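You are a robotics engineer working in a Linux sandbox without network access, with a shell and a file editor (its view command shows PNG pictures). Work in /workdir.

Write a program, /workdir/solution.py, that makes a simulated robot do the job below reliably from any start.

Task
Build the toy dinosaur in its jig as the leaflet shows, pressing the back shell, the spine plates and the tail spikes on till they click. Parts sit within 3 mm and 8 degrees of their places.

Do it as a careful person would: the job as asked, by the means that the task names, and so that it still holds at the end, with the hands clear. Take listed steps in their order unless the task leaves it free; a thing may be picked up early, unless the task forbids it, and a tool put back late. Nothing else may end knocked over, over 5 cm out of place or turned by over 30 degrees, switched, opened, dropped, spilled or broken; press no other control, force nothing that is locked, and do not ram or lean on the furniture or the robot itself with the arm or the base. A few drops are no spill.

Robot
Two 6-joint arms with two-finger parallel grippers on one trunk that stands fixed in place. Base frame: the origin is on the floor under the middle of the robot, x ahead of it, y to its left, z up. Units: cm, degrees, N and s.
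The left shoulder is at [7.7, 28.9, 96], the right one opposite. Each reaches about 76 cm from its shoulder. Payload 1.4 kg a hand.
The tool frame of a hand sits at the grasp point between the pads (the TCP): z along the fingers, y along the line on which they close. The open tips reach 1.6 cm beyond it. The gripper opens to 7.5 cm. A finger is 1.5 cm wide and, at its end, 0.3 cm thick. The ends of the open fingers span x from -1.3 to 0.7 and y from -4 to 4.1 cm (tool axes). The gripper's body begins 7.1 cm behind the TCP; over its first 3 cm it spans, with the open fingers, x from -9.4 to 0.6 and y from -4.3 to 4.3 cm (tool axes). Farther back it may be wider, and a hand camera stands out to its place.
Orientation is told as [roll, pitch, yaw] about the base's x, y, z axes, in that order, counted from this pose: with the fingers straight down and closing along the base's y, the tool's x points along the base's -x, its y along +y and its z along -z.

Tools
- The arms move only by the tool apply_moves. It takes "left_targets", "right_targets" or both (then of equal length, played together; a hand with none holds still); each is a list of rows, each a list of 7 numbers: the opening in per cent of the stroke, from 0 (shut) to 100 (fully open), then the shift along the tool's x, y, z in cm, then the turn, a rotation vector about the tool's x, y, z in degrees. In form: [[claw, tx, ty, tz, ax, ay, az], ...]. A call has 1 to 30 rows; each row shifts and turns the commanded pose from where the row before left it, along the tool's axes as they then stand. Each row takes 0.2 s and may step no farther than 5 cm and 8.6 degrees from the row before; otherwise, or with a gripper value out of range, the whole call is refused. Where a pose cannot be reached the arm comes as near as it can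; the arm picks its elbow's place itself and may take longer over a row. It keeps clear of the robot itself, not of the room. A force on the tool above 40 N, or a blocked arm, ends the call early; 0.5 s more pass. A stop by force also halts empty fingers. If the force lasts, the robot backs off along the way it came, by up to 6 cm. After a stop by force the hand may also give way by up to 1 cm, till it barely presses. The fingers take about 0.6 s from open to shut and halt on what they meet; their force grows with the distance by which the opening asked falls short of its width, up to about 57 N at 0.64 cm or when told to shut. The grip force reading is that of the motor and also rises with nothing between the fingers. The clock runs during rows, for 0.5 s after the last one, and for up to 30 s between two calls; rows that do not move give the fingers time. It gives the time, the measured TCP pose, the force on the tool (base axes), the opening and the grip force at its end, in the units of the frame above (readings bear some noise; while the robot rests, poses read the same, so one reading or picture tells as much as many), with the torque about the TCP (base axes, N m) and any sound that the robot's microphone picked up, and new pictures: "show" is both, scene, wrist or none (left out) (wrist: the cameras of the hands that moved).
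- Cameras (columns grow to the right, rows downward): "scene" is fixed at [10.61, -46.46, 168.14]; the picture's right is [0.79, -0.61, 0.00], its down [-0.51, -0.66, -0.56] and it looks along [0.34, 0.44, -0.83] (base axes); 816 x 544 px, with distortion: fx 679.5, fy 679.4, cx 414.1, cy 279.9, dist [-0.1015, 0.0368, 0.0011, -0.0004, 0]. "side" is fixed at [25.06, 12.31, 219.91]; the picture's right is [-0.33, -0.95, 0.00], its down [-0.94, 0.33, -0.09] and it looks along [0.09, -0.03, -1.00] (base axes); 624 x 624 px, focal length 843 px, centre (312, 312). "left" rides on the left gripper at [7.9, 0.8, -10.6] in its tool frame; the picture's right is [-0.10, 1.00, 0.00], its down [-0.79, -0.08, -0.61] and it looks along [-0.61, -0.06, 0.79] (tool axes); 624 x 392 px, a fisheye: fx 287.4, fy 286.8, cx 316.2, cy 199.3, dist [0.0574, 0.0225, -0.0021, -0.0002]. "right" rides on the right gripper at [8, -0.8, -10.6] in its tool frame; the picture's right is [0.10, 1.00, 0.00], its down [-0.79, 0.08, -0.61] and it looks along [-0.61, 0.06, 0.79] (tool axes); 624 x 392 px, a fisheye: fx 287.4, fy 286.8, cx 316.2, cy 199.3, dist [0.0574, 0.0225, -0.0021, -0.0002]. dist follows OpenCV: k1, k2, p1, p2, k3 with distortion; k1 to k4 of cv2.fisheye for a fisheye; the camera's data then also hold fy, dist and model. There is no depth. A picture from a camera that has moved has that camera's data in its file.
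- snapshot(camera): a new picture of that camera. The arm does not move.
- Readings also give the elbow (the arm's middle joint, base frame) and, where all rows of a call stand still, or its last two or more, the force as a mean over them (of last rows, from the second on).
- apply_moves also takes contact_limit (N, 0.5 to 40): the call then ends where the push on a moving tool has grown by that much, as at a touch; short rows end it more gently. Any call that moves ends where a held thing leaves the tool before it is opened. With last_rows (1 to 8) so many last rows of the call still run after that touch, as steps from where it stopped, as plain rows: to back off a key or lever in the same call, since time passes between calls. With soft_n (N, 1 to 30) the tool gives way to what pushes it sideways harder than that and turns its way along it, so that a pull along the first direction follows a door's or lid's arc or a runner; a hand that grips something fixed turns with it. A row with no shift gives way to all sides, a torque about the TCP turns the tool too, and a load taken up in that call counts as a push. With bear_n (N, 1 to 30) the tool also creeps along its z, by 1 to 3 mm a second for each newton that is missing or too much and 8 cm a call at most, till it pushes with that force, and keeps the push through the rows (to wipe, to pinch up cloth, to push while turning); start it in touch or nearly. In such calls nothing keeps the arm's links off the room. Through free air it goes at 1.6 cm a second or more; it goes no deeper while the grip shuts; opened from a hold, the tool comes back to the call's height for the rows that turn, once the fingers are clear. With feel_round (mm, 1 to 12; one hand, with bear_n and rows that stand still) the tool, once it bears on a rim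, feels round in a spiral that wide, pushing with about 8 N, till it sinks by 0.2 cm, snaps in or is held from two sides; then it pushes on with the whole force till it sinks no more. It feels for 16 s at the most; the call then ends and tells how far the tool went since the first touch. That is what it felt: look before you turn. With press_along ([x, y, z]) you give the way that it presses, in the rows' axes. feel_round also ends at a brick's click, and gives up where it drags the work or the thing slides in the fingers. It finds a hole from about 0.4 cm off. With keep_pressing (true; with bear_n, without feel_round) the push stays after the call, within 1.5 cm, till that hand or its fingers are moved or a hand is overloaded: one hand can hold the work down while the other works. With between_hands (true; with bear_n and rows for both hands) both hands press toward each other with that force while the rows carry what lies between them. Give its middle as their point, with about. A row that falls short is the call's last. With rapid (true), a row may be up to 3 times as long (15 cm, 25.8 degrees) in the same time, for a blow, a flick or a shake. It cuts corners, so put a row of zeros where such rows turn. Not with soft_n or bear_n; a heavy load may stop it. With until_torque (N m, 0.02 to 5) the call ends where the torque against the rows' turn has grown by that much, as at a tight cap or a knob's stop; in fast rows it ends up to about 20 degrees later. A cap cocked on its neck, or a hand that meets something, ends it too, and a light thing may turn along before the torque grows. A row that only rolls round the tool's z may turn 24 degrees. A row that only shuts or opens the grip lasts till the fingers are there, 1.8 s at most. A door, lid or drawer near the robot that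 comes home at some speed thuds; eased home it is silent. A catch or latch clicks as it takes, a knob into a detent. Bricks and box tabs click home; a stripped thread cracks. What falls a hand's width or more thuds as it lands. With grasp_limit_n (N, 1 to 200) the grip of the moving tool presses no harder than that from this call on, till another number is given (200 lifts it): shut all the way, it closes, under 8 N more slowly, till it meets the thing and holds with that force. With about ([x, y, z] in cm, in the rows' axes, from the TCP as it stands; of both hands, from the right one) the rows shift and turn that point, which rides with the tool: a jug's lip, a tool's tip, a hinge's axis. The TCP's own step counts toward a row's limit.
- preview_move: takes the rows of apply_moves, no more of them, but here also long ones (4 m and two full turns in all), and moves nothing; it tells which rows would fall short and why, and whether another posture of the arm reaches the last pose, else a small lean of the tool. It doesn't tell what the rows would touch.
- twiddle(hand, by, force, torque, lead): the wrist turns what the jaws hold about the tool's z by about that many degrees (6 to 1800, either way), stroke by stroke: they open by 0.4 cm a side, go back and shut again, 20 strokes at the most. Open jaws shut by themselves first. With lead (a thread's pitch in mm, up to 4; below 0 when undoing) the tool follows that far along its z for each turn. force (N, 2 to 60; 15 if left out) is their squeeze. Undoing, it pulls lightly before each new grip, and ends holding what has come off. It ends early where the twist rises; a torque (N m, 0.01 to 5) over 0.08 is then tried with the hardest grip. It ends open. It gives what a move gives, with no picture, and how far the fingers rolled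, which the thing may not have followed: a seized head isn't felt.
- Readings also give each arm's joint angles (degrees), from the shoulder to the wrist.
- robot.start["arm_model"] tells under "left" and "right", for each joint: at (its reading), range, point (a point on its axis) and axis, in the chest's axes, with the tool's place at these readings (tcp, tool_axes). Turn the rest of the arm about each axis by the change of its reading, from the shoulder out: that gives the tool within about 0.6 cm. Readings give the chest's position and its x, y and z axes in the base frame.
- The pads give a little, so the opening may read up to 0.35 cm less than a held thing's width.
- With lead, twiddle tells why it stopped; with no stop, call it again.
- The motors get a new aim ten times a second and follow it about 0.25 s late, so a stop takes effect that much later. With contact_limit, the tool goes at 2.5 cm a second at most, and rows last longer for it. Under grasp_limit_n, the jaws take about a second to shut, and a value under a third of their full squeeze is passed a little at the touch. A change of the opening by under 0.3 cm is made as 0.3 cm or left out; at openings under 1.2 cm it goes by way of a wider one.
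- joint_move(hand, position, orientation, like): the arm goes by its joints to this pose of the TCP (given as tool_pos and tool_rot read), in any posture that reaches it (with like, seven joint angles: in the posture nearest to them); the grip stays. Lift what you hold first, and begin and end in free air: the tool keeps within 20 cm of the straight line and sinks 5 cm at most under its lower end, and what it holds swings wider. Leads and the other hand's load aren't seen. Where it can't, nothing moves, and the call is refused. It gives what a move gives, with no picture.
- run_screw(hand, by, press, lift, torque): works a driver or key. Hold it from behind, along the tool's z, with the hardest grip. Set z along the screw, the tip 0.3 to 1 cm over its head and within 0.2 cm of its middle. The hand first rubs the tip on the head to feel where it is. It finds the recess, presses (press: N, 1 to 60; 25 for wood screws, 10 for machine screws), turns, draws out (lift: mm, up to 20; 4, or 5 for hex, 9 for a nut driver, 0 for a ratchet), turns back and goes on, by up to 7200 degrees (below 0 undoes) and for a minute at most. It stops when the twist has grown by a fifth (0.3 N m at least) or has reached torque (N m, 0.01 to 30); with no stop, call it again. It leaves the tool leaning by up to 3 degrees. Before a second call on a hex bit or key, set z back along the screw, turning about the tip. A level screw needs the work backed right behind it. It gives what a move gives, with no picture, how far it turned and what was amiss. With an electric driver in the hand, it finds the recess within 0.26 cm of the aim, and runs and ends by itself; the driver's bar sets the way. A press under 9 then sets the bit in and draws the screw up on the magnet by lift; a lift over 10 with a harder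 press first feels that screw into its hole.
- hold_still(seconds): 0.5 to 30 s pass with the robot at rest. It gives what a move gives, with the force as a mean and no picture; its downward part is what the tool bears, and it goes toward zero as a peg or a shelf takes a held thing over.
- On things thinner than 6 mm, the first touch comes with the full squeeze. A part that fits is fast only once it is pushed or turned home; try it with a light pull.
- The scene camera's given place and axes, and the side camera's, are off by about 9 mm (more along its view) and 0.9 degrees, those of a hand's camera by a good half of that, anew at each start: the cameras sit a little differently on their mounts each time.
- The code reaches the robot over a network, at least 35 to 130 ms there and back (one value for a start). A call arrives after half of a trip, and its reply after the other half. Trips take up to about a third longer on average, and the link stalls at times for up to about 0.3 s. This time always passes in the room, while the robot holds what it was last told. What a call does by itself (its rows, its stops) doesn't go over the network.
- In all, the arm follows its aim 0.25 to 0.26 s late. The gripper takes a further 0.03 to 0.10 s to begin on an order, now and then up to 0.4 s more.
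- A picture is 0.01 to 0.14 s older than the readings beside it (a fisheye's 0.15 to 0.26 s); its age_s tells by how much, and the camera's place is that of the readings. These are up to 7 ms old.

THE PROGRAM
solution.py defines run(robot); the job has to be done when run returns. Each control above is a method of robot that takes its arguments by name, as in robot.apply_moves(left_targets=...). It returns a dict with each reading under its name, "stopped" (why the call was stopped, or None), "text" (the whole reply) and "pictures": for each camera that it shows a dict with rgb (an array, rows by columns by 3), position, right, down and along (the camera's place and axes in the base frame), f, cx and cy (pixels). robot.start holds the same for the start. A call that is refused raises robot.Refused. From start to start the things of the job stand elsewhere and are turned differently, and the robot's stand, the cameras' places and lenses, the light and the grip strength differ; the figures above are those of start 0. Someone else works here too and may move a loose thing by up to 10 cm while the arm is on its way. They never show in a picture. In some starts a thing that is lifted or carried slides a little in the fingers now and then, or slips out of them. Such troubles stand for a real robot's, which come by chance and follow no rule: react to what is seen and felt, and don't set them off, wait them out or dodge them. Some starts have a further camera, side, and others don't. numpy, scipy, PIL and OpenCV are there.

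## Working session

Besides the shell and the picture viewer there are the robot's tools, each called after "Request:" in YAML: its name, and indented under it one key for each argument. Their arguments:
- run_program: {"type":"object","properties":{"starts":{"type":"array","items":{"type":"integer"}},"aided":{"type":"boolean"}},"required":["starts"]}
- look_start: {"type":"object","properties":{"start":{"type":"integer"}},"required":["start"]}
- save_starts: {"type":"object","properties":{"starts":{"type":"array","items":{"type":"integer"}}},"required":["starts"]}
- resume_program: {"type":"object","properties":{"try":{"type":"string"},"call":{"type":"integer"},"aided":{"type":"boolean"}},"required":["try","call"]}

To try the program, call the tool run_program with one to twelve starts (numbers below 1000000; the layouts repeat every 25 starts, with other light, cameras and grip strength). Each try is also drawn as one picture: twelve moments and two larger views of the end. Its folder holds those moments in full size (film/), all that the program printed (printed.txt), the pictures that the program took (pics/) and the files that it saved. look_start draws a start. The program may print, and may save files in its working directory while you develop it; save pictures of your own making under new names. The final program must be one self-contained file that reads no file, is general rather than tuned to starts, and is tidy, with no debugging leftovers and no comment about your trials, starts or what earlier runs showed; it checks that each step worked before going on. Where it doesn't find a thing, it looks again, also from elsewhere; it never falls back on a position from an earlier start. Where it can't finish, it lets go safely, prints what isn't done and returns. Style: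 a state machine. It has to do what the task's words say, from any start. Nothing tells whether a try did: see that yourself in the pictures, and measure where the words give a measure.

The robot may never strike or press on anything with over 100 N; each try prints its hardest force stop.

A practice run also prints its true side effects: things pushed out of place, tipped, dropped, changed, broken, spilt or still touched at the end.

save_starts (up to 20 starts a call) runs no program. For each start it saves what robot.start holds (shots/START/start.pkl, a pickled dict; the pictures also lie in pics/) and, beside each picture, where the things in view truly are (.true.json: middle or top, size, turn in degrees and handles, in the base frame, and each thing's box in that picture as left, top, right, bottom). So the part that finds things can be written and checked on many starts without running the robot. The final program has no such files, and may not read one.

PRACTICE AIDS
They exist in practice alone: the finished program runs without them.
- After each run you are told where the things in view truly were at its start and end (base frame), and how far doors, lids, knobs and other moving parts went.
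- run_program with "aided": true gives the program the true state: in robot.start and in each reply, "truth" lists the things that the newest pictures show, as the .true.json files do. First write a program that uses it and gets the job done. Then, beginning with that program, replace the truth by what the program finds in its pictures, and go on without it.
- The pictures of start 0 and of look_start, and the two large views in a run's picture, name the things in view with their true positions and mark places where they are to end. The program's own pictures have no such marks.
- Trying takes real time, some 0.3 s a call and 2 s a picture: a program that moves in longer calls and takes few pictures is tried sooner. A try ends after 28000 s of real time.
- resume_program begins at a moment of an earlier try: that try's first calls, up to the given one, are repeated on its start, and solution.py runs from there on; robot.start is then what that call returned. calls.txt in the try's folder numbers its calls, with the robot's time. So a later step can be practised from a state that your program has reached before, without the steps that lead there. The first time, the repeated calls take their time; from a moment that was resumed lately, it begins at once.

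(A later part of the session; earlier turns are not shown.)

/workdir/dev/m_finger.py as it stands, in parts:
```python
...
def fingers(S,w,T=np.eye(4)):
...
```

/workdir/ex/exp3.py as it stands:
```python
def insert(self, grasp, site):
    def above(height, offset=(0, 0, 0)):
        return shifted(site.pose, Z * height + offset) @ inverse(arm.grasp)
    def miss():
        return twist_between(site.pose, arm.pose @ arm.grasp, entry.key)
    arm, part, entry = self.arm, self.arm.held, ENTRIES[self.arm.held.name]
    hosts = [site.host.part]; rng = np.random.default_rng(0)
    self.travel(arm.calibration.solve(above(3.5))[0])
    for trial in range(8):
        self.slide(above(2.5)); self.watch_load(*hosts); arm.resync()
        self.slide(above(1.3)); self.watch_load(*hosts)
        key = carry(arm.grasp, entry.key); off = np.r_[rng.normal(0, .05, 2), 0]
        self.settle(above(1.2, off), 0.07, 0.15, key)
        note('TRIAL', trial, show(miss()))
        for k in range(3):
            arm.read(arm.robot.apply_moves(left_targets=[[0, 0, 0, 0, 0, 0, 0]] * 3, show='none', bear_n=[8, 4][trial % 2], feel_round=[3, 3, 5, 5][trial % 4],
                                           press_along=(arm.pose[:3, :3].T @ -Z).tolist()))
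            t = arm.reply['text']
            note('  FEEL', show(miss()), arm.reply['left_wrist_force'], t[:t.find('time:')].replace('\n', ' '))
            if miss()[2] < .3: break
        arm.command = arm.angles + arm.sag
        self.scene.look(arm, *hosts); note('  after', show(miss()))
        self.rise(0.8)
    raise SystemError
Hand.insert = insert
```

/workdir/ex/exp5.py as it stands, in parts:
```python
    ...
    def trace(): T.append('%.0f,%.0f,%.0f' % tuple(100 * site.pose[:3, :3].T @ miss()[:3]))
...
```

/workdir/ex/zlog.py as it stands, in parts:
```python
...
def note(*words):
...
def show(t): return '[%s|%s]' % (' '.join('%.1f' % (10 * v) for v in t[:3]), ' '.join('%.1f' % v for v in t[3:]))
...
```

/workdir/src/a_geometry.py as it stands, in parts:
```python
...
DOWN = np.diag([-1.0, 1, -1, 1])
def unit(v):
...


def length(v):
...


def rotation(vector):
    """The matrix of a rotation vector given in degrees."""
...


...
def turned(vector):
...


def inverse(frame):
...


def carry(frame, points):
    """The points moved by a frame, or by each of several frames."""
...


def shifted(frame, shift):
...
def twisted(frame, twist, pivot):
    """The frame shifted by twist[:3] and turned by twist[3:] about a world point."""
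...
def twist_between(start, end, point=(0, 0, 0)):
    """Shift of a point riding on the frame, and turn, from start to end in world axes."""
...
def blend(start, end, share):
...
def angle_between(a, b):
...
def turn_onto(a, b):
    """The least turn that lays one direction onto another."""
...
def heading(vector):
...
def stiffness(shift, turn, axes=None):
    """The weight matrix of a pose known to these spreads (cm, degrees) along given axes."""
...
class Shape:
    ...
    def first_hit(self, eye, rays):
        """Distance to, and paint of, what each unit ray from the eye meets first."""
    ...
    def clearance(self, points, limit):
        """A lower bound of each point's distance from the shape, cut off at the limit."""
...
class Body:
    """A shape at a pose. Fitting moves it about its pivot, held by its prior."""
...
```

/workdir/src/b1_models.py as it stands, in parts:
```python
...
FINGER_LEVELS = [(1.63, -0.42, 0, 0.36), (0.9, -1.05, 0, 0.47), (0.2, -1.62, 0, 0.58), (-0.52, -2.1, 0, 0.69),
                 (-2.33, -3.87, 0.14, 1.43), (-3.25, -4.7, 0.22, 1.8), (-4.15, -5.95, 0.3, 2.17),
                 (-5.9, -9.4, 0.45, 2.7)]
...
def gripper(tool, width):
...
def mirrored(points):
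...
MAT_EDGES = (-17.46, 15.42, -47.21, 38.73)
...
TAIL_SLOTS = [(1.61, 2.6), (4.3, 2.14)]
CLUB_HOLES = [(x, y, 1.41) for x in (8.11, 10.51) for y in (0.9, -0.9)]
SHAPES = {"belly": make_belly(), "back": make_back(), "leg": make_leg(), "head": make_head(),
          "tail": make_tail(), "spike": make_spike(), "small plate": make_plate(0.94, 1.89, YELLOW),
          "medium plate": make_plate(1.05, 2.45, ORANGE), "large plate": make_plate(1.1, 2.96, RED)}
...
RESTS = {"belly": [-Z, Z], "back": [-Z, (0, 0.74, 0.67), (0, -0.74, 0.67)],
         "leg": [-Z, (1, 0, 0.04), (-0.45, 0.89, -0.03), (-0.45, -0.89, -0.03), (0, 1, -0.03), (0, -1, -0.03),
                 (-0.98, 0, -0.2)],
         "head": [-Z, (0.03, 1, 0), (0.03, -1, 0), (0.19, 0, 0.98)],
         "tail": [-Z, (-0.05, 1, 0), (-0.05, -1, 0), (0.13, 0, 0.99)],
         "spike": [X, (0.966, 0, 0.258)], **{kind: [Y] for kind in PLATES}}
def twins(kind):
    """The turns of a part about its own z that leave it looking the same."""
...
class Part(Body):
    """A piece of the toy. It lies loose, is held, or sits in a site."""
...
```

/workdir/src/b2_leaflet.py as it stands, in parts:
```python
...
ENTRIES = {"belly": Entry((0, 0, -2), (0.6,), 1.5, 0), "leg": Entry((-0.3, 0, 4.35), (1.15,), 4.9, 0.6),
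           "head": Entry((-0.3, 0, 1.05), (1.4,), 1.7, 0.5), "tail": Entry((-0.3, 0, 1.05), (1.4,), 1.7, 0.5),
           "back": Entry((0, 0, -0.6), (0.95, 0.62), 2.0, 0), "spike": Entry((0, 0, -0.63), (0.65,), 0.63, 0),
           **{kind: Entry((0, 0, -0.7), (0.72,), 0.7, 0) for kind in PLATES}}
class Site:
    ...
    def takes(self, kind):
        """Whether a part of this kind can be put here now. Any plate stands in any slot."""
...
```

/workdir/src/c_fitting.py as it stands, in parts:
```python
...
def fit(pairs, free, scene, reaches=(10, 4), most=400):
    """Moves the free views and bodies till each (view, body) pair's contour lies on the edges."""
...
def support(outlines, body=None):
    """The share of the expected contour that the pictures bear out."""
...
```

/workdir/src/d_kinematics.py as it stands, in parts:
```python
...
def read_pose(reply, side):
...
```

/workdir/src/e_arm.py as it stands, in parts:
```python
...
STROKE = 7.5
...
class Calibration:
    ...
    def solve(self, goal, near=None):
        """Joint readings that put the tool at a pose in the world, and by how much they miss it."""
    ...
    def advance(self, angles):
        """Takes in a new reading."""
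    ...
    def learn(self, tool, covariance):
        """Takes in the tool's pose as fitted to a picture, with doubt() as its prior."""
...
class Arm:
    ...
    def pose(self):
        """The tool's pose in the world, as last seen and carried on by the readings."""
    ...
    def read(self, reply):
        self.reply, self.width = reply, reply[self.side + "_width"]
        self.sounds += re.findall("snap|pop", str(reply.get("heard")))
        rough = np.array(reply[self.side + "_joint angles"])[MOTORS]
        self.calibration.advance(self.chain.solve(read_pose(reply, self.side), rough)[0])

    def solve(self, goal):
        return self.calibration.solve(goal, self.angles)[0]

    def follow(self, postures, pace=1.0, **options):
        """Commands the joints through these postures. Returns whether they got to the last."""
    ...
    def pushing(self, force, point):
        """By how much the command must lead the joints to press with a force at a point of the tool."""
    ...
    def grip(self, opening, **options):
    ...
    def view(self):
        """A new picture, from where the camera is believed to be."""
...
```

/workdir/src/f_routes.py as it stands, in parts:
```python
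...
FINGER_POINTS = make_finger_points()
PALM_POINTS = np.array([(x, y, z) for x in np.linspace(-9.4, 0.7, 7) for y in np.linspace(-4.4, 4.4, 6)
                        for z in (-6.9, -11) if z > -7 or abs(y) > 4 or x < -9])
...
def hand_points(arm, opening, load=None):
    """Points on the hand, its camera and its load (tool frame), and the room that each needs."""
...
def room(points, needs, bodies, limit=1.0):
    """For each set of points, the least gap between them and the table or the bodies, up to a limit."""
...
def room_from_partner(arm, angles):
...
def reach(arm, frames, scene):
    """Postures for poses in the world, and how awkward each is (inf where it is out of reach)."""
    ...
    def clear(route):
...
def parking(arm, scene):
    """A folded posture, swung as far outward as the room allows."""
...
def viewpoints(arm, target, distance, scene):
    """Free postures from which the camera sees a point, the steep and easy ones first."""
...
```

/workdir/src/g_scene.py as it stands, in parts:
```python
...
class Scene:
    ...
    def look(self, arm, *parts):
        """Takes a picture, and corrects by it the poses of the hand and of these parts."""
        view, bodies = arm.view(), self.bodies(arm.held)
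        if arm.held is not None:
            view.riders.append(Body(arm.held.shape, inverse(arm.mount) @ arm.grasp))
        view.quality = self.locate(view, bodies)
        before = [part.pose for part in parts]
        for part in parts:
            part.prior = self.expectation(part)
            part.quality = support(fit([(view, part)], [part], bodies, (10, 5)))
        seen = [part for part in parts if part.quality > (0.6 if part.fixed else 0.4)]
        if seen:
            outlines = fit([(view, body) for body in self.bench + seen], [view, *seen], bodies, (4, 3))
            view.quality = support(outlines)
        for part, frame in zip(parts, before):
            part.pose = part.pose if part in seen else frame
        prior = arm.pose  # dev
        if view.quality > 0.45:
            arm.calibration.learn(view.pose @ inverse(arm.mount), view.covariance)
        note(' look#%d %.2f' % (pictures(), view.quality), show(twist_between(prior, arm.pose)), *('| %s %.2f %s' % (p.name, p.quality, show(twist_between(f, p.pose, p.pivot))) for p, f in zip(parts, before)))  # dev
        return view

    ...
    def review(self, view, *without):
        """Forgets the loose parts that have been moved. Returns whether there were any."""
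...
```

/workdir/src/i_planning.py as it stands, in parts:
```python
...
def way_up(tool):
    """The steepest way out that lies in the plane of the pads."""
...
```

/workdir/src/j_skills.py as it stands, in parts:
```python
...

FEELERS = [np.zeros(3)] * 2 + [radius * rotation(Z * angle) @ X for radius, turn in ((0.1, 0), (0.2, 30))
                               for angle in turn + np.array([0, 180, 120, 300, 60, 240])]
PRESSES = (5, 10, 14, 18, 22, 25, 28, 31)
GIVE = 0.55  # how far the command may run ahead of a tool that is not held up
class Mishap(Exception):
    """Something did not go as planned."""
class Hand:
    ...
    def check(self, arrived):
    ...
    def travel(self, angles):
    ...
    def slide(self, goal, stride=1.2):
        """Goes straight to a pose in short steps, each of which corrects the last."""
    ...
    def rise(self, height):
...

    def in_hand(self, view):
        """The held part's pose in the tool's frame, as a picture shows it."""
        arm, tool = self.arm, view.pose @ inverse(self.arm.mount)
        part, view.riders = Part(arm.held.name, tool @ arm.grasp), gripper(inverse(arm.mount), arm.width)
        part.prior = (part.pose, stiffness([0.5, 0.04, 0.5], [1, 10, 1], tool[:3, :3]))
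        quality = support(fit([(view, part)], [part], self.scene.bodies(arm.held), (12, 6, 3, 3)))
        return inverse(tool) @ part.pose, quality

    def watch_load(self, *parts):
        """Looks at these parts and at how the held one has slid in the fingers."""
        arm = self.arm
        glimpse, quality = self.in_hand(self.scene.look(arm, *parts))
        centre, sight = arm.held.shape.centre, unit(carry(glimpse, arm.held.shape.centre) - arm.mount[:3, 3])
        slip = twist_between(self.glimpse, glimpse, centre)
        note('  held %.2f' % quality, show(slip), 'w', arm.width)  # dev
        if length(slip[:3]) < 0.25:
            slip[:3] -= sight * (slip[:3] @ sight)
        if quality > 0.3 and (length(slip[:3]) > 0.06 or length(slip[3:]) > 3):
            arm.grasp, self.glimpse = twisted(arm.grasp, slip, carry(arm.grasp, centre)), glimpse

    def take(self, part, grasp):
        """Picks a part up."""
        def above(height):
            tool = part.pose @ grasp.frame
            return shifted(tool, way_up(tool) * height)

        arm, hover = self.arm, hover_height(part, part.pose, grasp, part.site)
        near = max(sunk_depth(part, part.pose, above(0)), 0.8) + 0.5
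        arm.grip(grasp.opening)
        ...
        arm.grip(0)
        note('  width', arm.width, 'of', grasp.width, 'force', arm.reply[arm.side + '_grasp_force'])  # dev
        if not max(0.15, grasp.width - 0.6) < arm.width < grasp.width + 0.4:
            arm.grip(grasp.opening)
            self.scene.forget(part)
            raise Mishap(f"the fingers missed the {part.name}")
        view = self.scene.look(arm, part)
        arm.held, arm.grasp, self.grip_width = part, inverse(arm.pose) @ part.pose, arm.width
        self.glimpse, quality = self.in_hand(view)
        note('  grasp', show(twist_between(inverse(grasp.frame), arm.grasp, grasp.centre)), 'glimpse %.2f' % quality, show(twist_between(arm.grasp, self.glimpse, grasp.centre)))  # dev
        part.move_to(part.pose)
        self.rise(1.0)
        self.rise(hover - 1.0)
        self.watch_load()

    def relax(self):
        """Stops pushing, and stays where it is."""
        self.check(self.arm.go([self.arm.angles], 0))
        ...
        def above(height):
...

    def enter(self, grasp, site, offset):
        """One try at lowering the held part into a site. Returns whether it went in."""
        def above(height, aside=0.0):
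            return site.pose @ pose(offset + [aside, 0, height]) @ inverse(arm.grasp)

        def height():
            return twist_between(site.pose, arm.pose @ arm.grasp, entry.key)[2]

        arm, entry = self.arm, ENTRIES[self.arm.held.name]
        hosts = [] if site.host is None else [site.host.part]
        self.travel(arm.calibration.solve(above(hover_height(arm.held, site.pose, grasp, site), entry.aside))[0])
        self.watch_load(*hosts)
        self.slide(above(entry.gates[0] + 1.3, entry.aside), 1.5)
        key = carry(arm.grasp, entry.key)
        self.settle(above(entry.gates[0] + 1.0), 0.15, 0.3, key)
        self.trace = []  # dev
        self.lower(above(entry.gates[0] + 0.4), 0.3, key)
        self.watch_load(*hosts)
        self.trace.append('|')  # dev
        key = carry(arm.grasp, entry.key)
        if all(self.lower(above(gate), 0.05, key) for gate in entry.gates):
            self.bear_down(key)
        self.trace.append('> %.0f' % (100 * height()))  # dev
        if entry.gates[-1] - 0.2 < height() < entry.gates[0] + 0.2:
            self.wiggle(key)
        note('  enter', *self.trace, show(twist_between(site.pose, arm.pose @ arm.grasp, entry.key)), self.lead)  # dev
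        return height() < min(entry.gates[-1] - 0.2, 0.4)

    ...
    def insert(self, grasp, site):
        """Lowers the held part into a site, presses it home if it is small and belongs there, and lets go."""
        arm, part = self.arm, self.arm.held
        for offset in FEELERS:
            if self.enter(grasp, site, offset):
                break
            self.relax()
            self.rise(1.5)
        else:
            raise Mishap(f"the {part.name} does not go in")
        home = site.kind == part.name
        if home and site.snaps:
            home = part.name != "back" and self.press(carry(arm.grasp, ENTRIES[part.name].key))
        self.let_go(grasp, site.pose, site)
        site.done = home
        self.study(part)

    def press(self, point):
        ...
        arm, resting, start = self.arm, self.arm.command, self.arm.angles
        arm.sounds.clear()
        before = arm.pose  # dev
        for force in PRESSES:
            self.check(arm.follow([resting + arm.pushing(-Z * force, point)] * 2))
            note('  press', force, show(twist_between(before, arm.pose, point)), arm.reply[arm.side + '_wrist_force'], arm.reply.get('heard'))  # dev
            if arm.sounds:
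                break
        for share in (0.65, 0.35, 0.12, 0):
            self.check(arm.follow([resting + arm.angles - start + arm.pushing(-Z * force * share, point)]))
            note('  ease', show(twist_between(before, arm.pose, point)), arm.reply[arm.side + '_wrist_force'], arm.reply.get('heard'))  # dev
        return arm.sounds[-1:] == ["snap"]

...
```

```bash
cd /workdir && python3 - <<'E'
import re
p='src/j_skills.py'; s=open(p).read()
a=s.index("    def in_hand(self, view):"); b=s.index("    def take(self, part, grasp):")
s=s[:a]+'''    def fit_load(self, views, grasp, spread, reaches):
        """The held part's pose in the tool's frame as the views show it, and how well they bear it out."""
        arm, tool = self.arm, self.arm.pose
        part = Part(arm.held.name, tool @ grasp)
        part.prior = (part.pose, stiffness([spread, 0.04, spread], [1, 15 * spread, 1], tool[:3, :3]))
        bodies = self.scene.bodies(arm.held) + gripper(tool, arm.width)
        quality = support(fit([(view, part) for view in views], [part], bodies, reaches, 200))
        return inverse(tool) @ part.pose, quality

    def load_has_slid(self, view):
        """Whether the hand's own camera sees the held part elsewhere than before. It can't tell just where."""
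        glimpse, quality = self.fit_load([view], self.glimpse, 0.2, (12, 6, 3))
        slip = twist_between(self.glimpse, glimpse, self.arm.held.shape.centre)
        note('  held %.2f' % quality, show(slip), 'w', self.arm.width)  # dev
        return length(slip[:3]) > 0.1 or length(slip[3:]) > 4 or quality < 0.25

    def examine_load(self):
        """Has the other hand look from the side at how the part sits in the fingers."""
        arm, other, centre = self.arm, self.arm.partner, self.arm.held.shape.centre
        views, posture = [], side_viewpoint(other, self.scene)
        if posture is not None and travel(other, posture, self.scene):
            views.append(self.scene.look(other))
            self.check(travel(other, parking(other, self.scene), self.scene))
        views.append(self.scene.look(arm))
        down = -way_up(arm.pose) @ arm.pose[:3, :3]
        starts = [twisted(arm.grasp, np.r_[drop * down, turn * Y], carry(arm.grasp, centre))
                  for drop in (0, 0.5) for turn in (0, -15, 15)]
        fits = [self.fit_load(views, start, 0.5, (12, 6, 3)) for start in starts]
        grasp = max(fits, key=lambda pair: pair[1] - 0.003 * length(twist_between(arm.grasp, pair[0])[3:]))[0]
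        grasp, quality = self.fit_load(views, grasp, 0.5, (4, 3))
        slip = twist_between(arm.grasp, grasp, ENTRIES[arm.held.name].key)
        note('  EXAMINE', len(views), '%.2f' % quality, show(slip), [round(q, 2) for _, q in fits])  # dev
        slid = length(slip[:3]) > 0.12 or length(slip[3:]) > 4
        if quality > 0.35:
            arm.grasp = blend(arm.grasp, grasp, 1 if slid else 0.4)
        self.glimpse = self.fit_load(views[-1:], arm.grasp, 0.2, (6, 3))[0]
        if quality > 0.35 and (length(slip[:3]) > 0.3 or length(slip[3:]) > 6):
            raise Mishap(f"the {arm.held.name} has slid in the fingers")

'''+s[b:]
s=s.replace('''        self.glimpse, quality = self.in_hand(view)
''','''        self.glimpse, quality = self.fit_load([view], arm.grasp, 0.2, (6, 3))
''')
s=s.replace('''        self.rise(hover - 1.0)
        self.watch_load()
''','''        self.rise(hover - 1.0)
''')
s=s.replace('''        self.watch_load()
        self.slide(above(1.0), 1.5)
        self.watch_load()
''','''        view = self.scene.look(arm)
        if self.scene.review(view, part):
            raise Mishap("something has been moved")
        if self.load_has_slid(view):
            self.examine_load()
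        self.slide(above(1.0), 1.5)
''')
s=s.replace("def enter(self, grasp, site, offset):","def enter(self, grasp, site, offset, doubtful):")
s=s.replace('''        self.watch_load(*hosts)
        self.slide(above(entry.gates[0] + 1.3''','''        if self.load_has_slid(self.scene.look(arm, *hosts)) or doubtful:
            self.examine_load()
        self.slide(above(entry.gates[0] + 1.3''')
s=s.replace('''        self.watch_load(*hosts)
        self.trace.append('|')  # dev
        key = carry(arm.grasp, entry.key)
''','''        self.scene.look(arm, *hosts)
        self.trace.append('|')  # dev
''')
s=s.replace('''        for offset in FEELERS:
            if self.enter(grasp, site, offset):''','''        arm.sounds.clear()
        for count, offset in enumerate(FEELERS):
            doubtful = count % 4 == 2
            doubtful |= count == 0 and ALWAYS  # dev
            if self.enter(grasp, site, offset, doubtful):''')
s=s.replace('''        arm.sounds.clear()
        before = arm.pose  # dev
        for force in PRESSES:
            self.check(arm.follow([resting + arm.pushing(-Z * force, point)] * 2))
            note('  press', force, show(twist_between(before, arm.pose, point)), arm.reply[arm.side + '_wrist_force'], arm.reply.get('heard'))  # dev
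            if arm.sounds:
                break
''','''        before = arm.pose  # dev
        for force in PRESSES:
            self.check(arm.follow([resting + arm.pushing(-Z * force, point)] * 2))
            if arm.sounds[-1:] == ["snap"]:
                break
        note('  press', force, show(twist_between(before, arm.pose, point)), arm.reply[arm.side + '_wrist_force'], arm.sounds)  # dev
''')
s=s.replace('''            note('  ease', show(twist_between(before, arm.pose, point)), arm.reply[arm.side + '_wrist_force'], arm.reply.get('heard'))  # dev
''','')
s=s.replace('''        arm = self.arm
        arm.grip(0)
        self.travel''','''        arm = self.arm
        arm.grip(0)
        arm.sounds.clear()
        self.travel''')
s=s.replace('''FEELERS = [np.zeros(3)] * 2 + [radius * rotation(Z * angle) @ X for radius, turn in ((0.1, 0), (0.2, 30))
                               for angle in turn + np.array([0, 180, 120, 300, 60, 240])]
PRESSES = (5, 10, 14, 18, 22, 25, 28, 31)''','''FEELERS = [0 * X, 0 * X, 0 * X, 0.12 * X, -0.12 * X, 0.1 * Y, 0 * X, -0.1 * Y]
PRESSES = (6, 12, 16, 20, 24, 28, 32)
ALWAYS = True  # dev''')
open(p,'w').write(s)

p='src/f_routes.py'; s=open(p).read()
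s+='''

def side_viewpoint(arm, scene):
    """The posture from which the camera best sees the part in the other hand from the side; or None."""
    holder = arm.partner
    load = Body(holder.held.shape, holder.pose @ holder.grasp)
    bodies = [load, *gripper(holder.pose, holder.width), *scene.bodies(holder.held)]
    skin, best = carry(load.pose, load.shape.skin[::2]), (0.1, None)
    skin += 0.1 * (load.centre - skin)
    for distance in (20, 24, 29):
        for _, angles in viewpoints(arm, load.centre, distance, scene):
            eye = carry(arm.calibration.tool(angles), arm.mount[:3, 3])
            worth = abs(unit(eye - load.centre) @ holder.pose[:3, 1]) * 20 / distance
            if worth > best[0] and room_from_partner(arm, angles[None])[0] > 1.5:
                worth *= np.sqrt(np.mean(first_hit(bodies, eye, unit(skin - eye))[2] == 0))
                best = max(best, (worth, angles), key=lambda pair: pair[0])
    return best[1]
'''
open(p,'w').write(s)

p='src/g_scene.py'; s=open(p).read()
s=s.replace('''        view, bodies = arm.view(), self.bodies(arm.held)
        if arm.held is not None:
            view.riders.append(Body(arm.held.shape, inverse(arm.mount) @ arm.grasp))
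''','''        view, bodies = arm.view(), self.bodies(arm.held, arm.partner.held)
        for holder in (arm, arm.partner):
            if holder.held is not None:
                bodies += [Body(holder.held.shape, holder.pose @ holder.grasp), *gripper(holder.pose, holder.width)]
''')
s=s.replace('''            arm.calibration.learn(view.pose @ inverse(arm.mount), view.covariance)
''','''            arm.calibration.learn(view.pose @ inverse(arm.mount), view.covariance)
        view.pose = arm.pose @ arm.mount
''')
open(p,'w').write(s)
E
sed -n 500,508p runs/022_start26/calls.txt | cut -c1-150; sed -n 562,567p runs/022_start26/calls.txt | cut -c1-150; cat src/h_finding.py
```

```text
500 532.0 s apply_moves
501 533.0 s apply_moves
502 534.0 s apply_moves
503 534.8 s apply_moves
504 539.8 s apply_moves
505 540.5 s apply_moves
506 541.6 s apply_moves
507 542.6 s apply_moves
508 543.5 s apply_moves
562 589.1 s apply_moves
563 589.8 s apply_moves
564 590.6 s apply_moves
565 596.4 s apply_moves
566 597.5 s apply_moves
567 602.1 s apply_moves


# ---------------------------------------------------------------- finding parts

class Search:
    """Explains the coloured patches in some views by the parts that are still missing."""

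    def __init__(self, scene, views):
        self.scene, self.views = scene, views
        self.backdrops = {view: self.backdrop(view) for view in views}
        self.evidence = functools.cache(self.evidence)

    def backdrop(self, view):
        """Masks of where a view shows the table's working area, the white things on it, and the mat."""
        rays = view.rays(np.mgrid[1:view.size[0]:3, 1:view.size[1]:3].T.reshape(-1, 2))
        _, paint, which = first_hit([self.scene.leaflet, *self.scene.bench], view.eye, rays)
        x, y, _ = (view.eye + rays * (2 - view.eye[2]) / np.minimum(rays[:, 2:], -1e-3)).T
        x0, x1, y0, y1 = TABLE_EDGES
        masks = (x < x0) | (x > x1) | (y < y0) | (y > y1) | (which == 0), paint == WHITE, paint == MAT
        away, white, mat = (cv2.dilate(cv2.resize(np.uint8(mask).reshape(-1, (view.size[0] + 1) // 3), tuple(view.size)),
                                       np.ones((5, 5))) > 0 for mask in masks)
        return view.open_pixels & ~away, white, mat

    def evidence(self, view, paint):
        """Per pixel: 1 if it shows the paint and no known part does, -1 if surely not, else 0."""
        area, white, mat = self.backdrops[view]
        shows = view.paints == paint
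        if paint == CREAM:
            shows |= (view.paints == GLARE) & mat & ~white
        shows = cv2.morphologyEx(np.uint8(shows), cv2.MORPH_OPEN, np.ones((3, 3))) > 0
        parts = [part for part in self.scene.parts if part.pose is not None and view.faces(part, 200)]
        known = cv2.dilate(view.covered_by([part for part in parts if part.paint == paint]), np.ones((5, 5))) > 0
        hidden = white | (view.covered_by(parts) > 0) | (view.paints == GLARE)
        if paint == CREAM:
            hidden |= mat & (view.paints != MAT)
        return np.select([~area | known, shows, hidden], [0, 1, 0], -1).astype(np.float32)

    def patches(self, paint, least_area):
        """(view, pixel, area in square cm) of the unexplained patches of a paint, the plainest first."""
        found = []
        for view in self.views:
            evidence = self.evidence(view, paint)
            count, labels, stats, middles = cv2.connectedComponentsWithStats(np.uint8(evidence > 0))
            cut = np.bincount(labels[cv2.erode(np.abs(evidence), np.ones((3, 3))) == 0], minlength=count)
            for size, middle, cut_off in list(zip(stats[:, 4], middles, cut))[1:]:
                distance = length(view.on_level(middle, 1) - view.eye)
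                area = size * (distance / view.focal[0]) ** 2
                if size > 25 and distance < 50 and least_area < area < 160:
                    found.append((distance * (1 + 0.5 * cut_off / size ** 0.5), view, middle, area))
        return [patch[1:] for patch in sorted(found, key=lambda patch: patch[0])]

    def guesses(self, view, pixel, kind):
        """(score, pose) of a part's resting poses whose silhouette best fits a patch."""
        shape, ground = SHAPES[kind], self.scene.ground(view.on_level(pixel, 1))[0]
        zoom = min(1, 16 * length(view.on_level(pixel, 1) - view.eye) / (shape.radius * view.focal[0]))
        warp = np.c_[np.eye(2) * zoom, 36 - pixel * zoom]
        evidence = cv2.warpAffine(cv2.GaussianBlur(self.evidence(view, shape.paints[0]), (0, 0), 0.4 / zoom), warp, (73, 73))
        found = []
        for down in RESTS[kind]:
            lying = turned(turn_onto(down, -Z)) @ pose(-shape.centre)
            height = ground - carry(lying, shape.corners)[:, 2].min()
            frames = np.array([turned(Z * yaw) @ lying for yaw in range(0, 360, 15)])
            silhouettes = (view.project(carry(frames, shape.corners) + view.on_level(pixel, height)) - pixel) * zoom + 23
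            for frame, corners in zip(frames, silhouettes):
                inside = fill_silhouette(np.zeros((47, 47), np.float32), shape, corners)
                template = 1.7 * inside - 0.7 * cv2.dilate(inside, np.ones((5, 5)))
                _, score, _, spot = cv2.minMaxLoc(cv2.matchTemplate(evidence, template, cv2.TM_CCORR))
                centre = view.on_level(pixel + (np.array(spot) - 13) / zoom, height)
                found.append((score / np.abs(template).sum(), shifted(frame, centre)))
        return found

    def agreement(self, part):
        """How far the part's silhouette shows its paint in all the views, from -1 to 1."""
        total = weight = 0
        for view in self.views:
            if view.faces(part):
                inside = self.evidence(view, part.paint)[cv2.erode(view.covered_by([part]), np.ones((3, 3))) > 0]
                total, weight = total + inside.sum(), weight + np.abs(inside).sum() + 0.05 * len(inside)
        return total / max(weight, 20)

    def candidates(self, view, pixel, kinds):
        """(score, part) for the likeliest explanations of a patch."""
        tried, found = [], []
        ranked = sorted(((score, kind, frame) for kind in kinds for score, frame in self.guesses(view, pixel, kind)),
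                        key=lambda guess: -guess[0])
        for score, kind, frame in ranked:
            if score < max(0.25, ranked[0][0] - 0.15) or len(found) == 8:
                break
            if not any(kind == other and mismatch(kind, frame, done)[1] < 25 for other, done in tried):
                tried.append((kind, frame))
                part = Part(kind, frame)
                self.scene.measure(part, [view], (8, 4))
                quality = self.scene.measure(part, self.views, (10, 5))
                found.append((min(quality + 0.2, 1) * self.agreement(part) + 0.3 * (quality - 0.8), part))
        return found

    def seated(self):
        """Adds the parts that stand in a site, as the plates do in their rack."""
        for site in self.scene.sites:
            parts = [Part(kind, site.pose) for kind in self.scene.missing() if site.takes(kind)]
            part = max(parts, key=self.agreement, default=None)
            if part is not None and self.agreement(part) > 0.6:
                part.move_to(site.pose, site)
                self.scene.parts.append(part)
                self.evidence.cache_clear()

    def run(self):
        """Adds the parts that are found to the scene, the surest first, and returns the loose ones."""
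        self.seated()
        added, studied = [], {}
        for bar, paint in itertools.product((0.75, 0.6, 0.4), (GREEN, TEAL, YELLOW, ORANGE, RED, CREAM)):
            while kinds := [kind for kind in self.scene.missing() if SHAPES[kind].paints[0] == paint]:
                part = self.best(kinds, bar, studied)
                if part is None:
                    break
                self.scene.parts.append(part)
                self.evidence.cache_clear()
                added.append(part)
        return added

    def best(self, kinds, bar, studied):
        """A part of one of these kinds that explains some patch with a score over the bar."""
        for view, pixel, area in self.patches(SHAPES[kinds[0]].paints[0], 0.4):
            fitting = [kind for kind in kinds if 0.12 < area / SHAPES[kind].radius ** 2 < 6]
            key = view, *pixel, *fitting
            if key not in studied:
                studied[key] = self.candidates(view, pixel, fitting) if fitting else []
            for score, part in sorted(studied[key], key=lambda candidate: -candidate[0]):
                if score > bar and self.agreement(part) > bar and not self.scene.overlaps(part):
                    part.score = score; part.rivals = [(p.name, round(s, 2)) for s, p in studied[key] if p is not part and (p.name != part.name or mismatch(p.name, p.pose, part.pose)[1] > 20)]  # dev
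                    return part
        return None
```

```bash
cd /workdir
python3 - <<'E'
p='src/g_scene.py'; s=open(p).read()
s=s.replace('''        view, bodies = arm.view(), self.bodies(arm.held, arm.partner.held)
        for holder in (arm, arm.partner):
            if holder.held is not None:
                bodies += [Body(holder.held.shape, holder.pose @ holder.grasp), *gripper(holder.pose, holder.width)]
''','''        view, bodies = arm.view(), self.bodies() + gripper(arm.partner.pose, arm.partner.width)
''')
open(p,'w').write(s)
p='src/e_arm.py'; s=open(p).read()
s=s.replace('''        self.calibration.advance(self.chain.solve(read_pose(reply, self.side), rough)[0])
''','''        self.calibration.advance(self.chain.solve(read_pose(reply, self.side), rough)[0])
        if self.held is not None:
            self.held.pose = self.pose @ self.grasp
''')
open(p,'w').write(s)
p='src/b1_models.py'; s=open(p).read()
s=s.replace("for x in (8.11, 10.51) for y in (0.9, -0.9)]","for y in (0.9, -0.9) for x in (8.11, 10.51)]")
open(p,'w').write(s)
p='src/f_routes.py'; s=open(p).read()
s=s.replace('''    load = Body(holder.held.shape, holder.pose @ holder.grasp)
    bodies = [load, *gripper(holder.pose, holder.width), *scene.bodies(holder.held)]
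''','''    load = holder.held
    bodies = [load, *gripper(holder.pose, holder.width), *scene.bodies(load)]
''')
open(p,'w').write(s)
E
cat > src/i_planning.py <<'E'


# ---------------------------------------------------------------- grasps and plans

# Per kind of part, the ways to pinch it: (centre, closing axis, width, spots of the pad, penalty).
# A spot of the pad is given by its x and its distance from the fingertip.
DEEP, SHALLOW = [(-0.1, 0.65)], [(0, 0.35)]
CORNERS = [(0.22, 0.16), (-0.22, 0.16)]
PINCHES = {
    "belly": [((x, 0, -0.6), Y, 5.4, DEEP, 0.15 * abs(x)) for x in (0, -1.5, 1.5)],
    "back": [((x, 0, 0.7), Y, 5.35, [(-0.1, 0.45)], 0.2 * abs(x)) for x in (0, -1, 1, -2.5, 2.5)],
    "leg": [((0.885, 0, 4.2), Y, 2.58, DEEP, 0), ((0.51, 0, 4.4), X, 2.52, SHALLOW, 0.5),
            *(((0.84, 0, 3.0), rotation(Z * angle) @ X, width, DEEP, 2.0)
              for angle, width in ((0, 1.7), (30, 2.0), (-30, 2.0), (90, 2.3)))],
    "head": [((2.9, 0, 1.3), Y, 1.95, DEEP, 0), ((1.2, 0, 1.3), Y, 2.2, DEEP, 0.4),
             ((4.9, 0, 1.12), Y, 2.14, SHALLOW, 0.8), ((4.6, 0, 1.12), Z, 2.2, DEEP, 2.0)],
    "tail": [((3.0, 0, 1.1), Y, 2.1, DEEP, 0), ((5.2, 0, 0.9), Y, 1.85, DEEP, 0.4),
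             ((8.4, 0, 0.95), Y, 3.19, SHALLOW, 0.8), ((8.4, 0, 0.72), Z, 1.45, DEEP, 2.0)],
    "spike": [((0, 0, 0.68), Y, 1.2, SHALLOW, 0)],
    **{kind: [((0, 0, 1.05), Y, 0.5, DEEP, 0), ((0, 0, 0.466 * high[2]), X, 2 * high[0], SHALLOW + CORNERS, 1.5)]
       for kind in PLATES for high in [SHAPES[kind].bounds[1]]}}
# Pinches that will do only for moving a part to a better spot.
ROUGH_PINCHES = {
    "belly": [((x, 0, -0.6), Y, 5.4, DEEP, 1) for x in (-4.3, 4.3)],
    "back": [((x, 0, 0.7), Y, 5.3, [(-0.1, 0.45)], 1) for x in (-4.3, 4.3)],
    "leg": [((0.85, 0, z), rotation(Z * angle) @ X, 2.0, SHALLOW, 0.5) for z in (0.6, 1.8) for angle in (0, 45, 90, 135)]
    + [((0.6, 0, 2.85), Z, 5.7, SHALLOW, 1)],
    "head": [((6.3, 0, 0.95), Y, 1.85, SHALLOW, 1), ((1.0, 0, 1.4), Z, 2.7, DEEP, 2), ((3.2, 0, 1.25), Z, 1.85, DEEP, 1.5)],
    "tail": [((1.0, 0, 1.3), Y, 2.3, DEEP, 1), ((10.6, 0, 0.9), Y, 3.19, SHALLOW, 1), ((3.0, 0, 1.1), Z, 2.2, DEEP, 1.5)],
    "spike": [((0, 0, 0.97), Z, 3.21, SHALLOW, 0.5), ((0, 0, 1.3), Y, 1.0, SHALLOW, 1), ((0, 0, 0.2), Y, 1.2, SHALLOW, 0.3)],
    **{kind: [((0, 0, (high[2] - 0.7) / 2), Z, high[2] + 0.7, CORNERS, 1)]
       for kind in PLATES for high in [SHAPES[kind].bounds[1]]}}
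FINGER_GAP = 0.45
HOVER = 2.5
REGRASP_COST = 4.0
# Who takes a part and how, and where it goes. If that is a site, the pose is relative to the site.
Move = collections.namedtuple("Move", "cost part arm grasp site pose")


class Grasp:
    """The tool's pose in a part's frame, and the width of the part there. A rough grasp may shift the part."""

    def __init__(self, frame, width, penalty=0.0, rough=False):
        self.frame, self.width, self.penalty, self.rough = frame, width, penalty, rough
        self.opening = min(max(width + 2 * FINGER_GAP, 1.5), STROKE)


def pinching(centre, axis, spots, tilts):
    """The poses of the tool, at each tilt about the closing axis, that put a spot of the pads on a centre."""
    approach = unit(np.cross(np.cross(axis, -Z if abs(axis[2]) < 0.9 else X), axis))
    for (x, bite), y, tilt in itertools.product(spots, (axis, -axis), tilts):
        z = rotation(axis * tilt) @ approach
        yield pose(centre, np.c_[np.cross(y, z), y, z]) @ pose((-x, 0, bite - FINGER_LEVELS[0][0])), bite


@functools.cache
def grasps_of(kind):
    found = []
    for centre, axis, width, spots, penalty in PINCHES[kind]:
        finger = FINGER_POINTS + Y * width / 2
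        points = np.vstack([finger, finger * [1, -1, 1], PALM_POINTS])
        found += [Grasp(frame, width, penalty + 2 * max(0.3 - bite, 0))
                  for frame, bite in pinching(centre, axis, spots, np.arange(0, 360, 7.5))
                  if SHAPES[kind].clearance(carry(frame, points), 0).min() > -0.13]
    return found


def rough_grasps(part):
    """Grasps of a lying part whose closing axis is askew, so that the part turns as the fingers shut."""
    found, ground = [], carry(part.pose, part.shape.corners)[:, 2].min()
    for centre, axis, width, spots, penalty in PINCHES[part.name] + ROUGH_PINCHES[part.name]:
        centre, lengthwise, axis = carry(part.pose, centre), width > 2.8 and abs(axis[2]) > 0.9, part.pose[:3, :3] @ axis
        yaws = (0, -12, 12) if lengthwise else (0, -16, 16, -32, 32)
        for yaw, skew in itertools.product(yaws, (0, -11, 11, -22, 22)):
            closing = rotation(Y * 0 + Z * (heading(axis) + yaw)) @ rotation(Y * skew) @ X
            askew = min(angle_between(closing, axis), angle_between(closing, -axis))
            if askew < 40:
                span = width + 0.45 * (width * (1 / np.cos(np.radians(askew)) - 1) + 1.5 * np.tan(np.radians(abs(yaw))))
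                tips = np.vstack(mirrored([(0.42, span / 2 + FINGER_GAP + 0.36, FINGER_LEVELS[0][0])]))
                for tool, bite in pinching(centre, closing, spots, range(-50, 51, 10)):
                    lift = max(ground + 0.1 - carry(tool, tips)[:, 2].min(), 0)
                    if lift < bite + 0.1:
                        found.append(Grasp(inverse(part.pose) @ shifted(tool, Z * lift), span,
                                           penalty + (askew / 22) ** 2 + 4 * lift + 0.5, rough=True))
    return found


def pokes_of(kind):
    """The poses of the shut fingers, in a part's frame, in which their tips rest on its top."""
    top = pose(Z * SHAPES[kind].bounds[1, 2])
    return [Grasp(top @ turned(Z * yaw) @ turned(Y * pitch) @ DOWN @ pose((0.42 * np.sign(pitch), 0, -FINGER_LEVELS[0][0])), 0)
            for yaw, pitch in itertools.product(range(0, 360, 15), range(-30, 31, 10))]


def way_up(tool):
    """The steepest way out that lies in the plane of the pads."""
    return unit(Z - tool[2, 1] * tool[:3, 1])


def sunk_depth(part, frame, tool):
    """How far the fingertips reach below the top of the part."""
    return carry(frame, part.shape.corners)[:, 2].max() - carry(tool, FINGER_POINTS)[:, 2].min()


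def hover_height(part, frame, grasp, site):
    """How far above its place the hand stands clear, with or without the part."""
    return max(sunk_depth(part, frame, frame @ grasp.frame), 0 if site is None else ENTRIES[part.name].clear) + HOVER


def thinned(items, most):
    return items[::1 + len(items) // most]


class Planner:
    """Finds the hand and the grasp that take a part to a site, by way of other places if need be.

    Costs come as tables with a row per arm and a column per grasp; inf marks what can't be done.
    """

    def __init__(self, scene, arms, part, grasps):
        self.scene, self.arms, self.part, self.grasps = scene, arms, part, grasps

    def costs(self, frame, site=None, among=True, most_skew=25):
        """The cost of holding the part at a pose."""
        tools = frame @ np.array([grasp.frame for grasp in self.grasps])
        lean = np.degrees(np.arccos(np.clip(-tools[:, 2, 2], -1, 1)))
        skew = np.degrees(np.arcsin(np.abs(tools[:, 2, 1]) - 1e-9))
        costs = (lean / 45) ** 2 + (2 * skew / most_skew) ** 2 + np.zeros((2, 1))
        costs[~(among & (lean < 62) & (skew < most_skew) & (costs >= 0))] = np.inf
        bodies = self.scene.bodies(self.part) + [Body(self.part.shape, frame)]
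        for arm, cost in zip(self.arms, costs):
            for height in (0, 1):
                live = np.nonzero(np.isfinite(cost))[0]
                if len(live):
                    lifts = [height and way_up(tools[k]) * hover_height(self.part, frame, self.grasps[k], site) for k in live]
                    frames = np.array([shifted(tool, lift) for tool, lift in zip(tools[live], lifts)])
                    cost[live] += reach(arm, frames, self.scene)[1] * (1.5 - height)
            for k in np.nonzero(np.isfinite(cost))[0]:
                cost[k] += self.grasps[k].penalty + self.tightness(arm, tools[k], self.grasps[k], bodies)
        return costs

    def tightness(self, arm, tool, grasp, bodies):
        """The cost of the little room that the hand has at a grasp and on the way out of it."""
        points, needs = hand_points(arm, grasp.opening)
        lifts = way_up(tool) * np.array([0, 0.6, 1.3, 2.2, 3.4, 5])[:, None, None]
        gap = room(carry(tool, points) + lifts, needs, bodies, 0.35).min()
        if gap > -0.1:
            shut = room(carry(tool, hand_points(arm, grasp.width)[0])[None], needs, bodies[:-1], 0.35)[0]
            gap = min(gap, shut)
        return np.inf if gap < -0.04 else 2 * (1 - gap / 0.35) ** 2

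    def poses_in(self, site):
        turns = [turned(Z * yaw) for yaw in range(0, 360, 15)] if self.part.name == "spike" else twins(self.part.name)
        return [site.pose @ turn for turn in turns]

    def on_mat(self, attitude, near, margin):
        """The poses of the part, turned about the vertical from an attitude, on free spots of the mat, nearest first."""
        shape = self.part.shape
        lying = pose(rot=attitude) @ pose(-shape.centre)
        lying = shifted(lying, -Z * carry(lying, shape.corners)[:, 2].min())
        spots = np.array(list(itertools.product((-13, -10.5, -2, 4, 10), range(-44, 36, 4), [0])))
        found, others = [], [body for body in self.scene.bodies(self.part) if body.name != "mat"]
        for spot in spots[np.argsort(np.linalg.norm(spots - near, axis=1))]:
            frames = np.array([pose(spot, rotation(Z * yaw)) @ lying for yaw in range(0, 360, 30)])
            skins = carry(frames, shape.skin[::3])
            inside = (skins[..., :2] - margin > MAT_EDGES[::2]) & (skins[..., :2] + margin < MAT_EDGES[1::2])
            found += list(frames[inside.all((1, 2)) & (room(skins + Z * margin, np.zeros(1), others, margin) >= margin)
                                 & (room(skins + Z * 0.5, np.zeros(1), others, 1.0) >= 1.0)])
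        return found

    def stops(self, target):
        """(site, pose) of the places where the part may be set down the right way up, the nearest first."""
        if self.part.name in PLATES:
            spare = [site for site in self.scene.sites if site.takes(self.part.name) and site.kind != self.part.name]
            return [(site, frame) for site in spare for frame in self.poses_in(site)]
        upright = rotation(turn_onto(RESTS[self.part.name][0], -Z))
        return [(None, frame) for frame in self.on_mat(upright, (self.part.centre + 2 * target.pose[:3, 3]) / 3, 1.0)]

    def move(self, costs, site, frame, more=0.0):
        arm, grasp = np.unravel_index(np.argmin(costs), costs.shape)
        return Move(costs.min() + more, self.part, self.arms[arm], self.grasps[grasp], site,
                    frame if site is None else inverse(site.pose) @ frame)

    def plan(self, target, start, direct=True):
        """The first move of the cheapest way with one stop at most, given the cost of taking the part up."""
        ends = [(self.costs(frame, target), frame) for frame in self.poses_in(target)]
        end = self.end = np.min([costs for costs, _ in ends], axis=0)
        best = cheapest(self.move(start + costs, target, frame, 0 if direct else np.inf) for costs, frame in ends)
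        if best.cost > start.min() + end.min() + REGRASP_COST + 1:
            among, tried = (start < start.min() + 3) | (end < end.min() + 3), 0
            for site, frame in self.stops(target):
                costs = self.costs(frame, site, among)
                best = cheapest([best, self.move(start + costs, site, frame, (costs + end).min() + REGRASP_COST)])
                tried += 1 if np.isfinite(best.cost) else 0.1
                if tried > 40:
                    break
        return best

    def mover(self, start):
        """A planner for the handiest few grasps, rough ones too, and the cost of taking the part up by them."""
        grasps = self.grasps
        if self.part.site is None and all(arm.held is None for arm in self.arms):
            rough = Planner(self.scene, self.arms, self.part, rough_grasps(self.part))
            grasps, start = grasps + rough.grasps, np.hstack([start, rough.costs(self.part.pose)])
        best = np.unique(np.argsort(start, axis=1)[:, :12])
        return Planner(self.scene, self.arms, self.part, [grasps[k] for k in best]), start[:, best]

    def detour(self, target, start):
        """The move to a place from which there is a plan; failing that, one that tips the part toward upright."""
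        mover, start = self.mover(start)
        if not np.isfinite(start).any():
            return mover.move(start, None, self.part.pose)
        stops, onward = thinned(self.stops(target), 60), self.end
        tables = [self.costs(frame, site) for site, frame in stops]
        for costs in tables:
            onward = np.minimum(onward, costs + (costs + self.end).min() + REGRASP_COST)
        stops = stops * (self.part.site is not None)
        if self.part.site is None:
            stops = [(None, frame) for frame in self.on_mat(self.part.pose[:3, :3], target.pose[:3, 3], 2.0)[:480]]
        moves = [mover.move(start + np.inf, None, self.part.pose)]
        for site, frame in stops[::5 if len(stops) > 120 else 1]:
            costs = start + mover.costs(frame, site, np.isfinite(start))
            if np.isfinite(costs).any():
                rest = (self.costs(frame, site, np.isfinite(onward)) + onward).min()
                moves.append(mover.move(costs, site, frame, rest + REGRASP_COST))
        best = cheapest(moves)
        return best if np.isfinite(best.cost) else mover.tumble(start)

    def tumble(self, start):
        """The move that lets the part go just over the mat, as nearly upright as the hand can turn it."""
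        attitude, moves = self.part.pose[:3, :3], [self.move(start + np.inf, None, self.part.pose)]
        turn = turn_onto(attitude @ RESTS[self.part.name][0], -Z)
        for angle in range(int(min(length(turn), 100)), -10, -10):
            for frame in self.on_mat(rotation(unit(turn) * angle) @ attitude, np.zeros(3), 2.0)[:300:7]:
                for height in (0.2, 0.8):
                    costs = start + self.costs(shifted(frame, Z * height), None, np.isfinite(start), 55)
                    moves.append(self.move(costs, None, shifted(frame, Z * height), 3 * height + 50))
            if np.isfinite(cheapest(moves).cost):
                break
        return cheapest(moves)


def cheapest(moves):
    return min(moves, key=lambda move: move.cost)
E
sed -i 's/rotation(Y \* 0 + Z \* (heading/rotation(Z * (heading/' src/i_planning.py
cat dev/t_find.py | head -30; ls dev/scene*.pkl | wc -l; cat dev/mkscenes.py
```

```text
from surv import *
def rack_plates(): return [Part(k,pose((10.5+dx,-30.76+dy,1.2),rotation(Z*90))) for k,dx,dy in PL]
def find(s,verbose=True):
    V=survey(s)[0]; t=time.time(); sc=Scene(); sc.leaflet.pose=leaflet_pose(V); sc.leaflet.shape=make_leaflet((.6,.6,0)); sc.parts=rack_plates()
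    A=Search(sc,V).run(); T=true_bodies(s%25,True); msg=[]
    for p in A:
        c=[b for b in T if b.name==p.name]; m=''
        if c:
            b=min(c,key=lambda b:length(b.centre-p.centre)); d=length(b.centre-p.centre); a=mismatch(p.name,p.pose,b.pose)[1]
            m='%.2f/%.0f%s'%(d,a,'t%d'%b.tilt if b.tilt else '')
        else: m='(%.0f,%.0f)e%.0f'%(*p.centre[:2],np.degrees(np.arcsin(p.pose[2,2])))
        msg.append('%s%s %s s%.2f%s'%(p.name[:2],'' if p.lies_flat else '~',m,p.score,''.join(' R%s%.2f'%(n[:2],r) for n,r in p.rivals if r>p.score-.1)))
    print(s,'%.0fs'%(time.time()-t),'MISSING %s'%sc.missing() if sc.missing() else '',' | '.join(msg),flush=True)
    return sc,V
if __name__=='__main__':
    for s in (map(int,sys.argv[1:]) if sys.argv[1:] else STARTS): find(s)
15
from t_find import *
for s in map(int,sys.argv[1:]):
    sc,V=find(s); pickle.dump((sc.leaflet.pose,[(p.name,p.pose) for p in sc.parts[8:]]),open(f'scene{s}.pkl','wb'))
```

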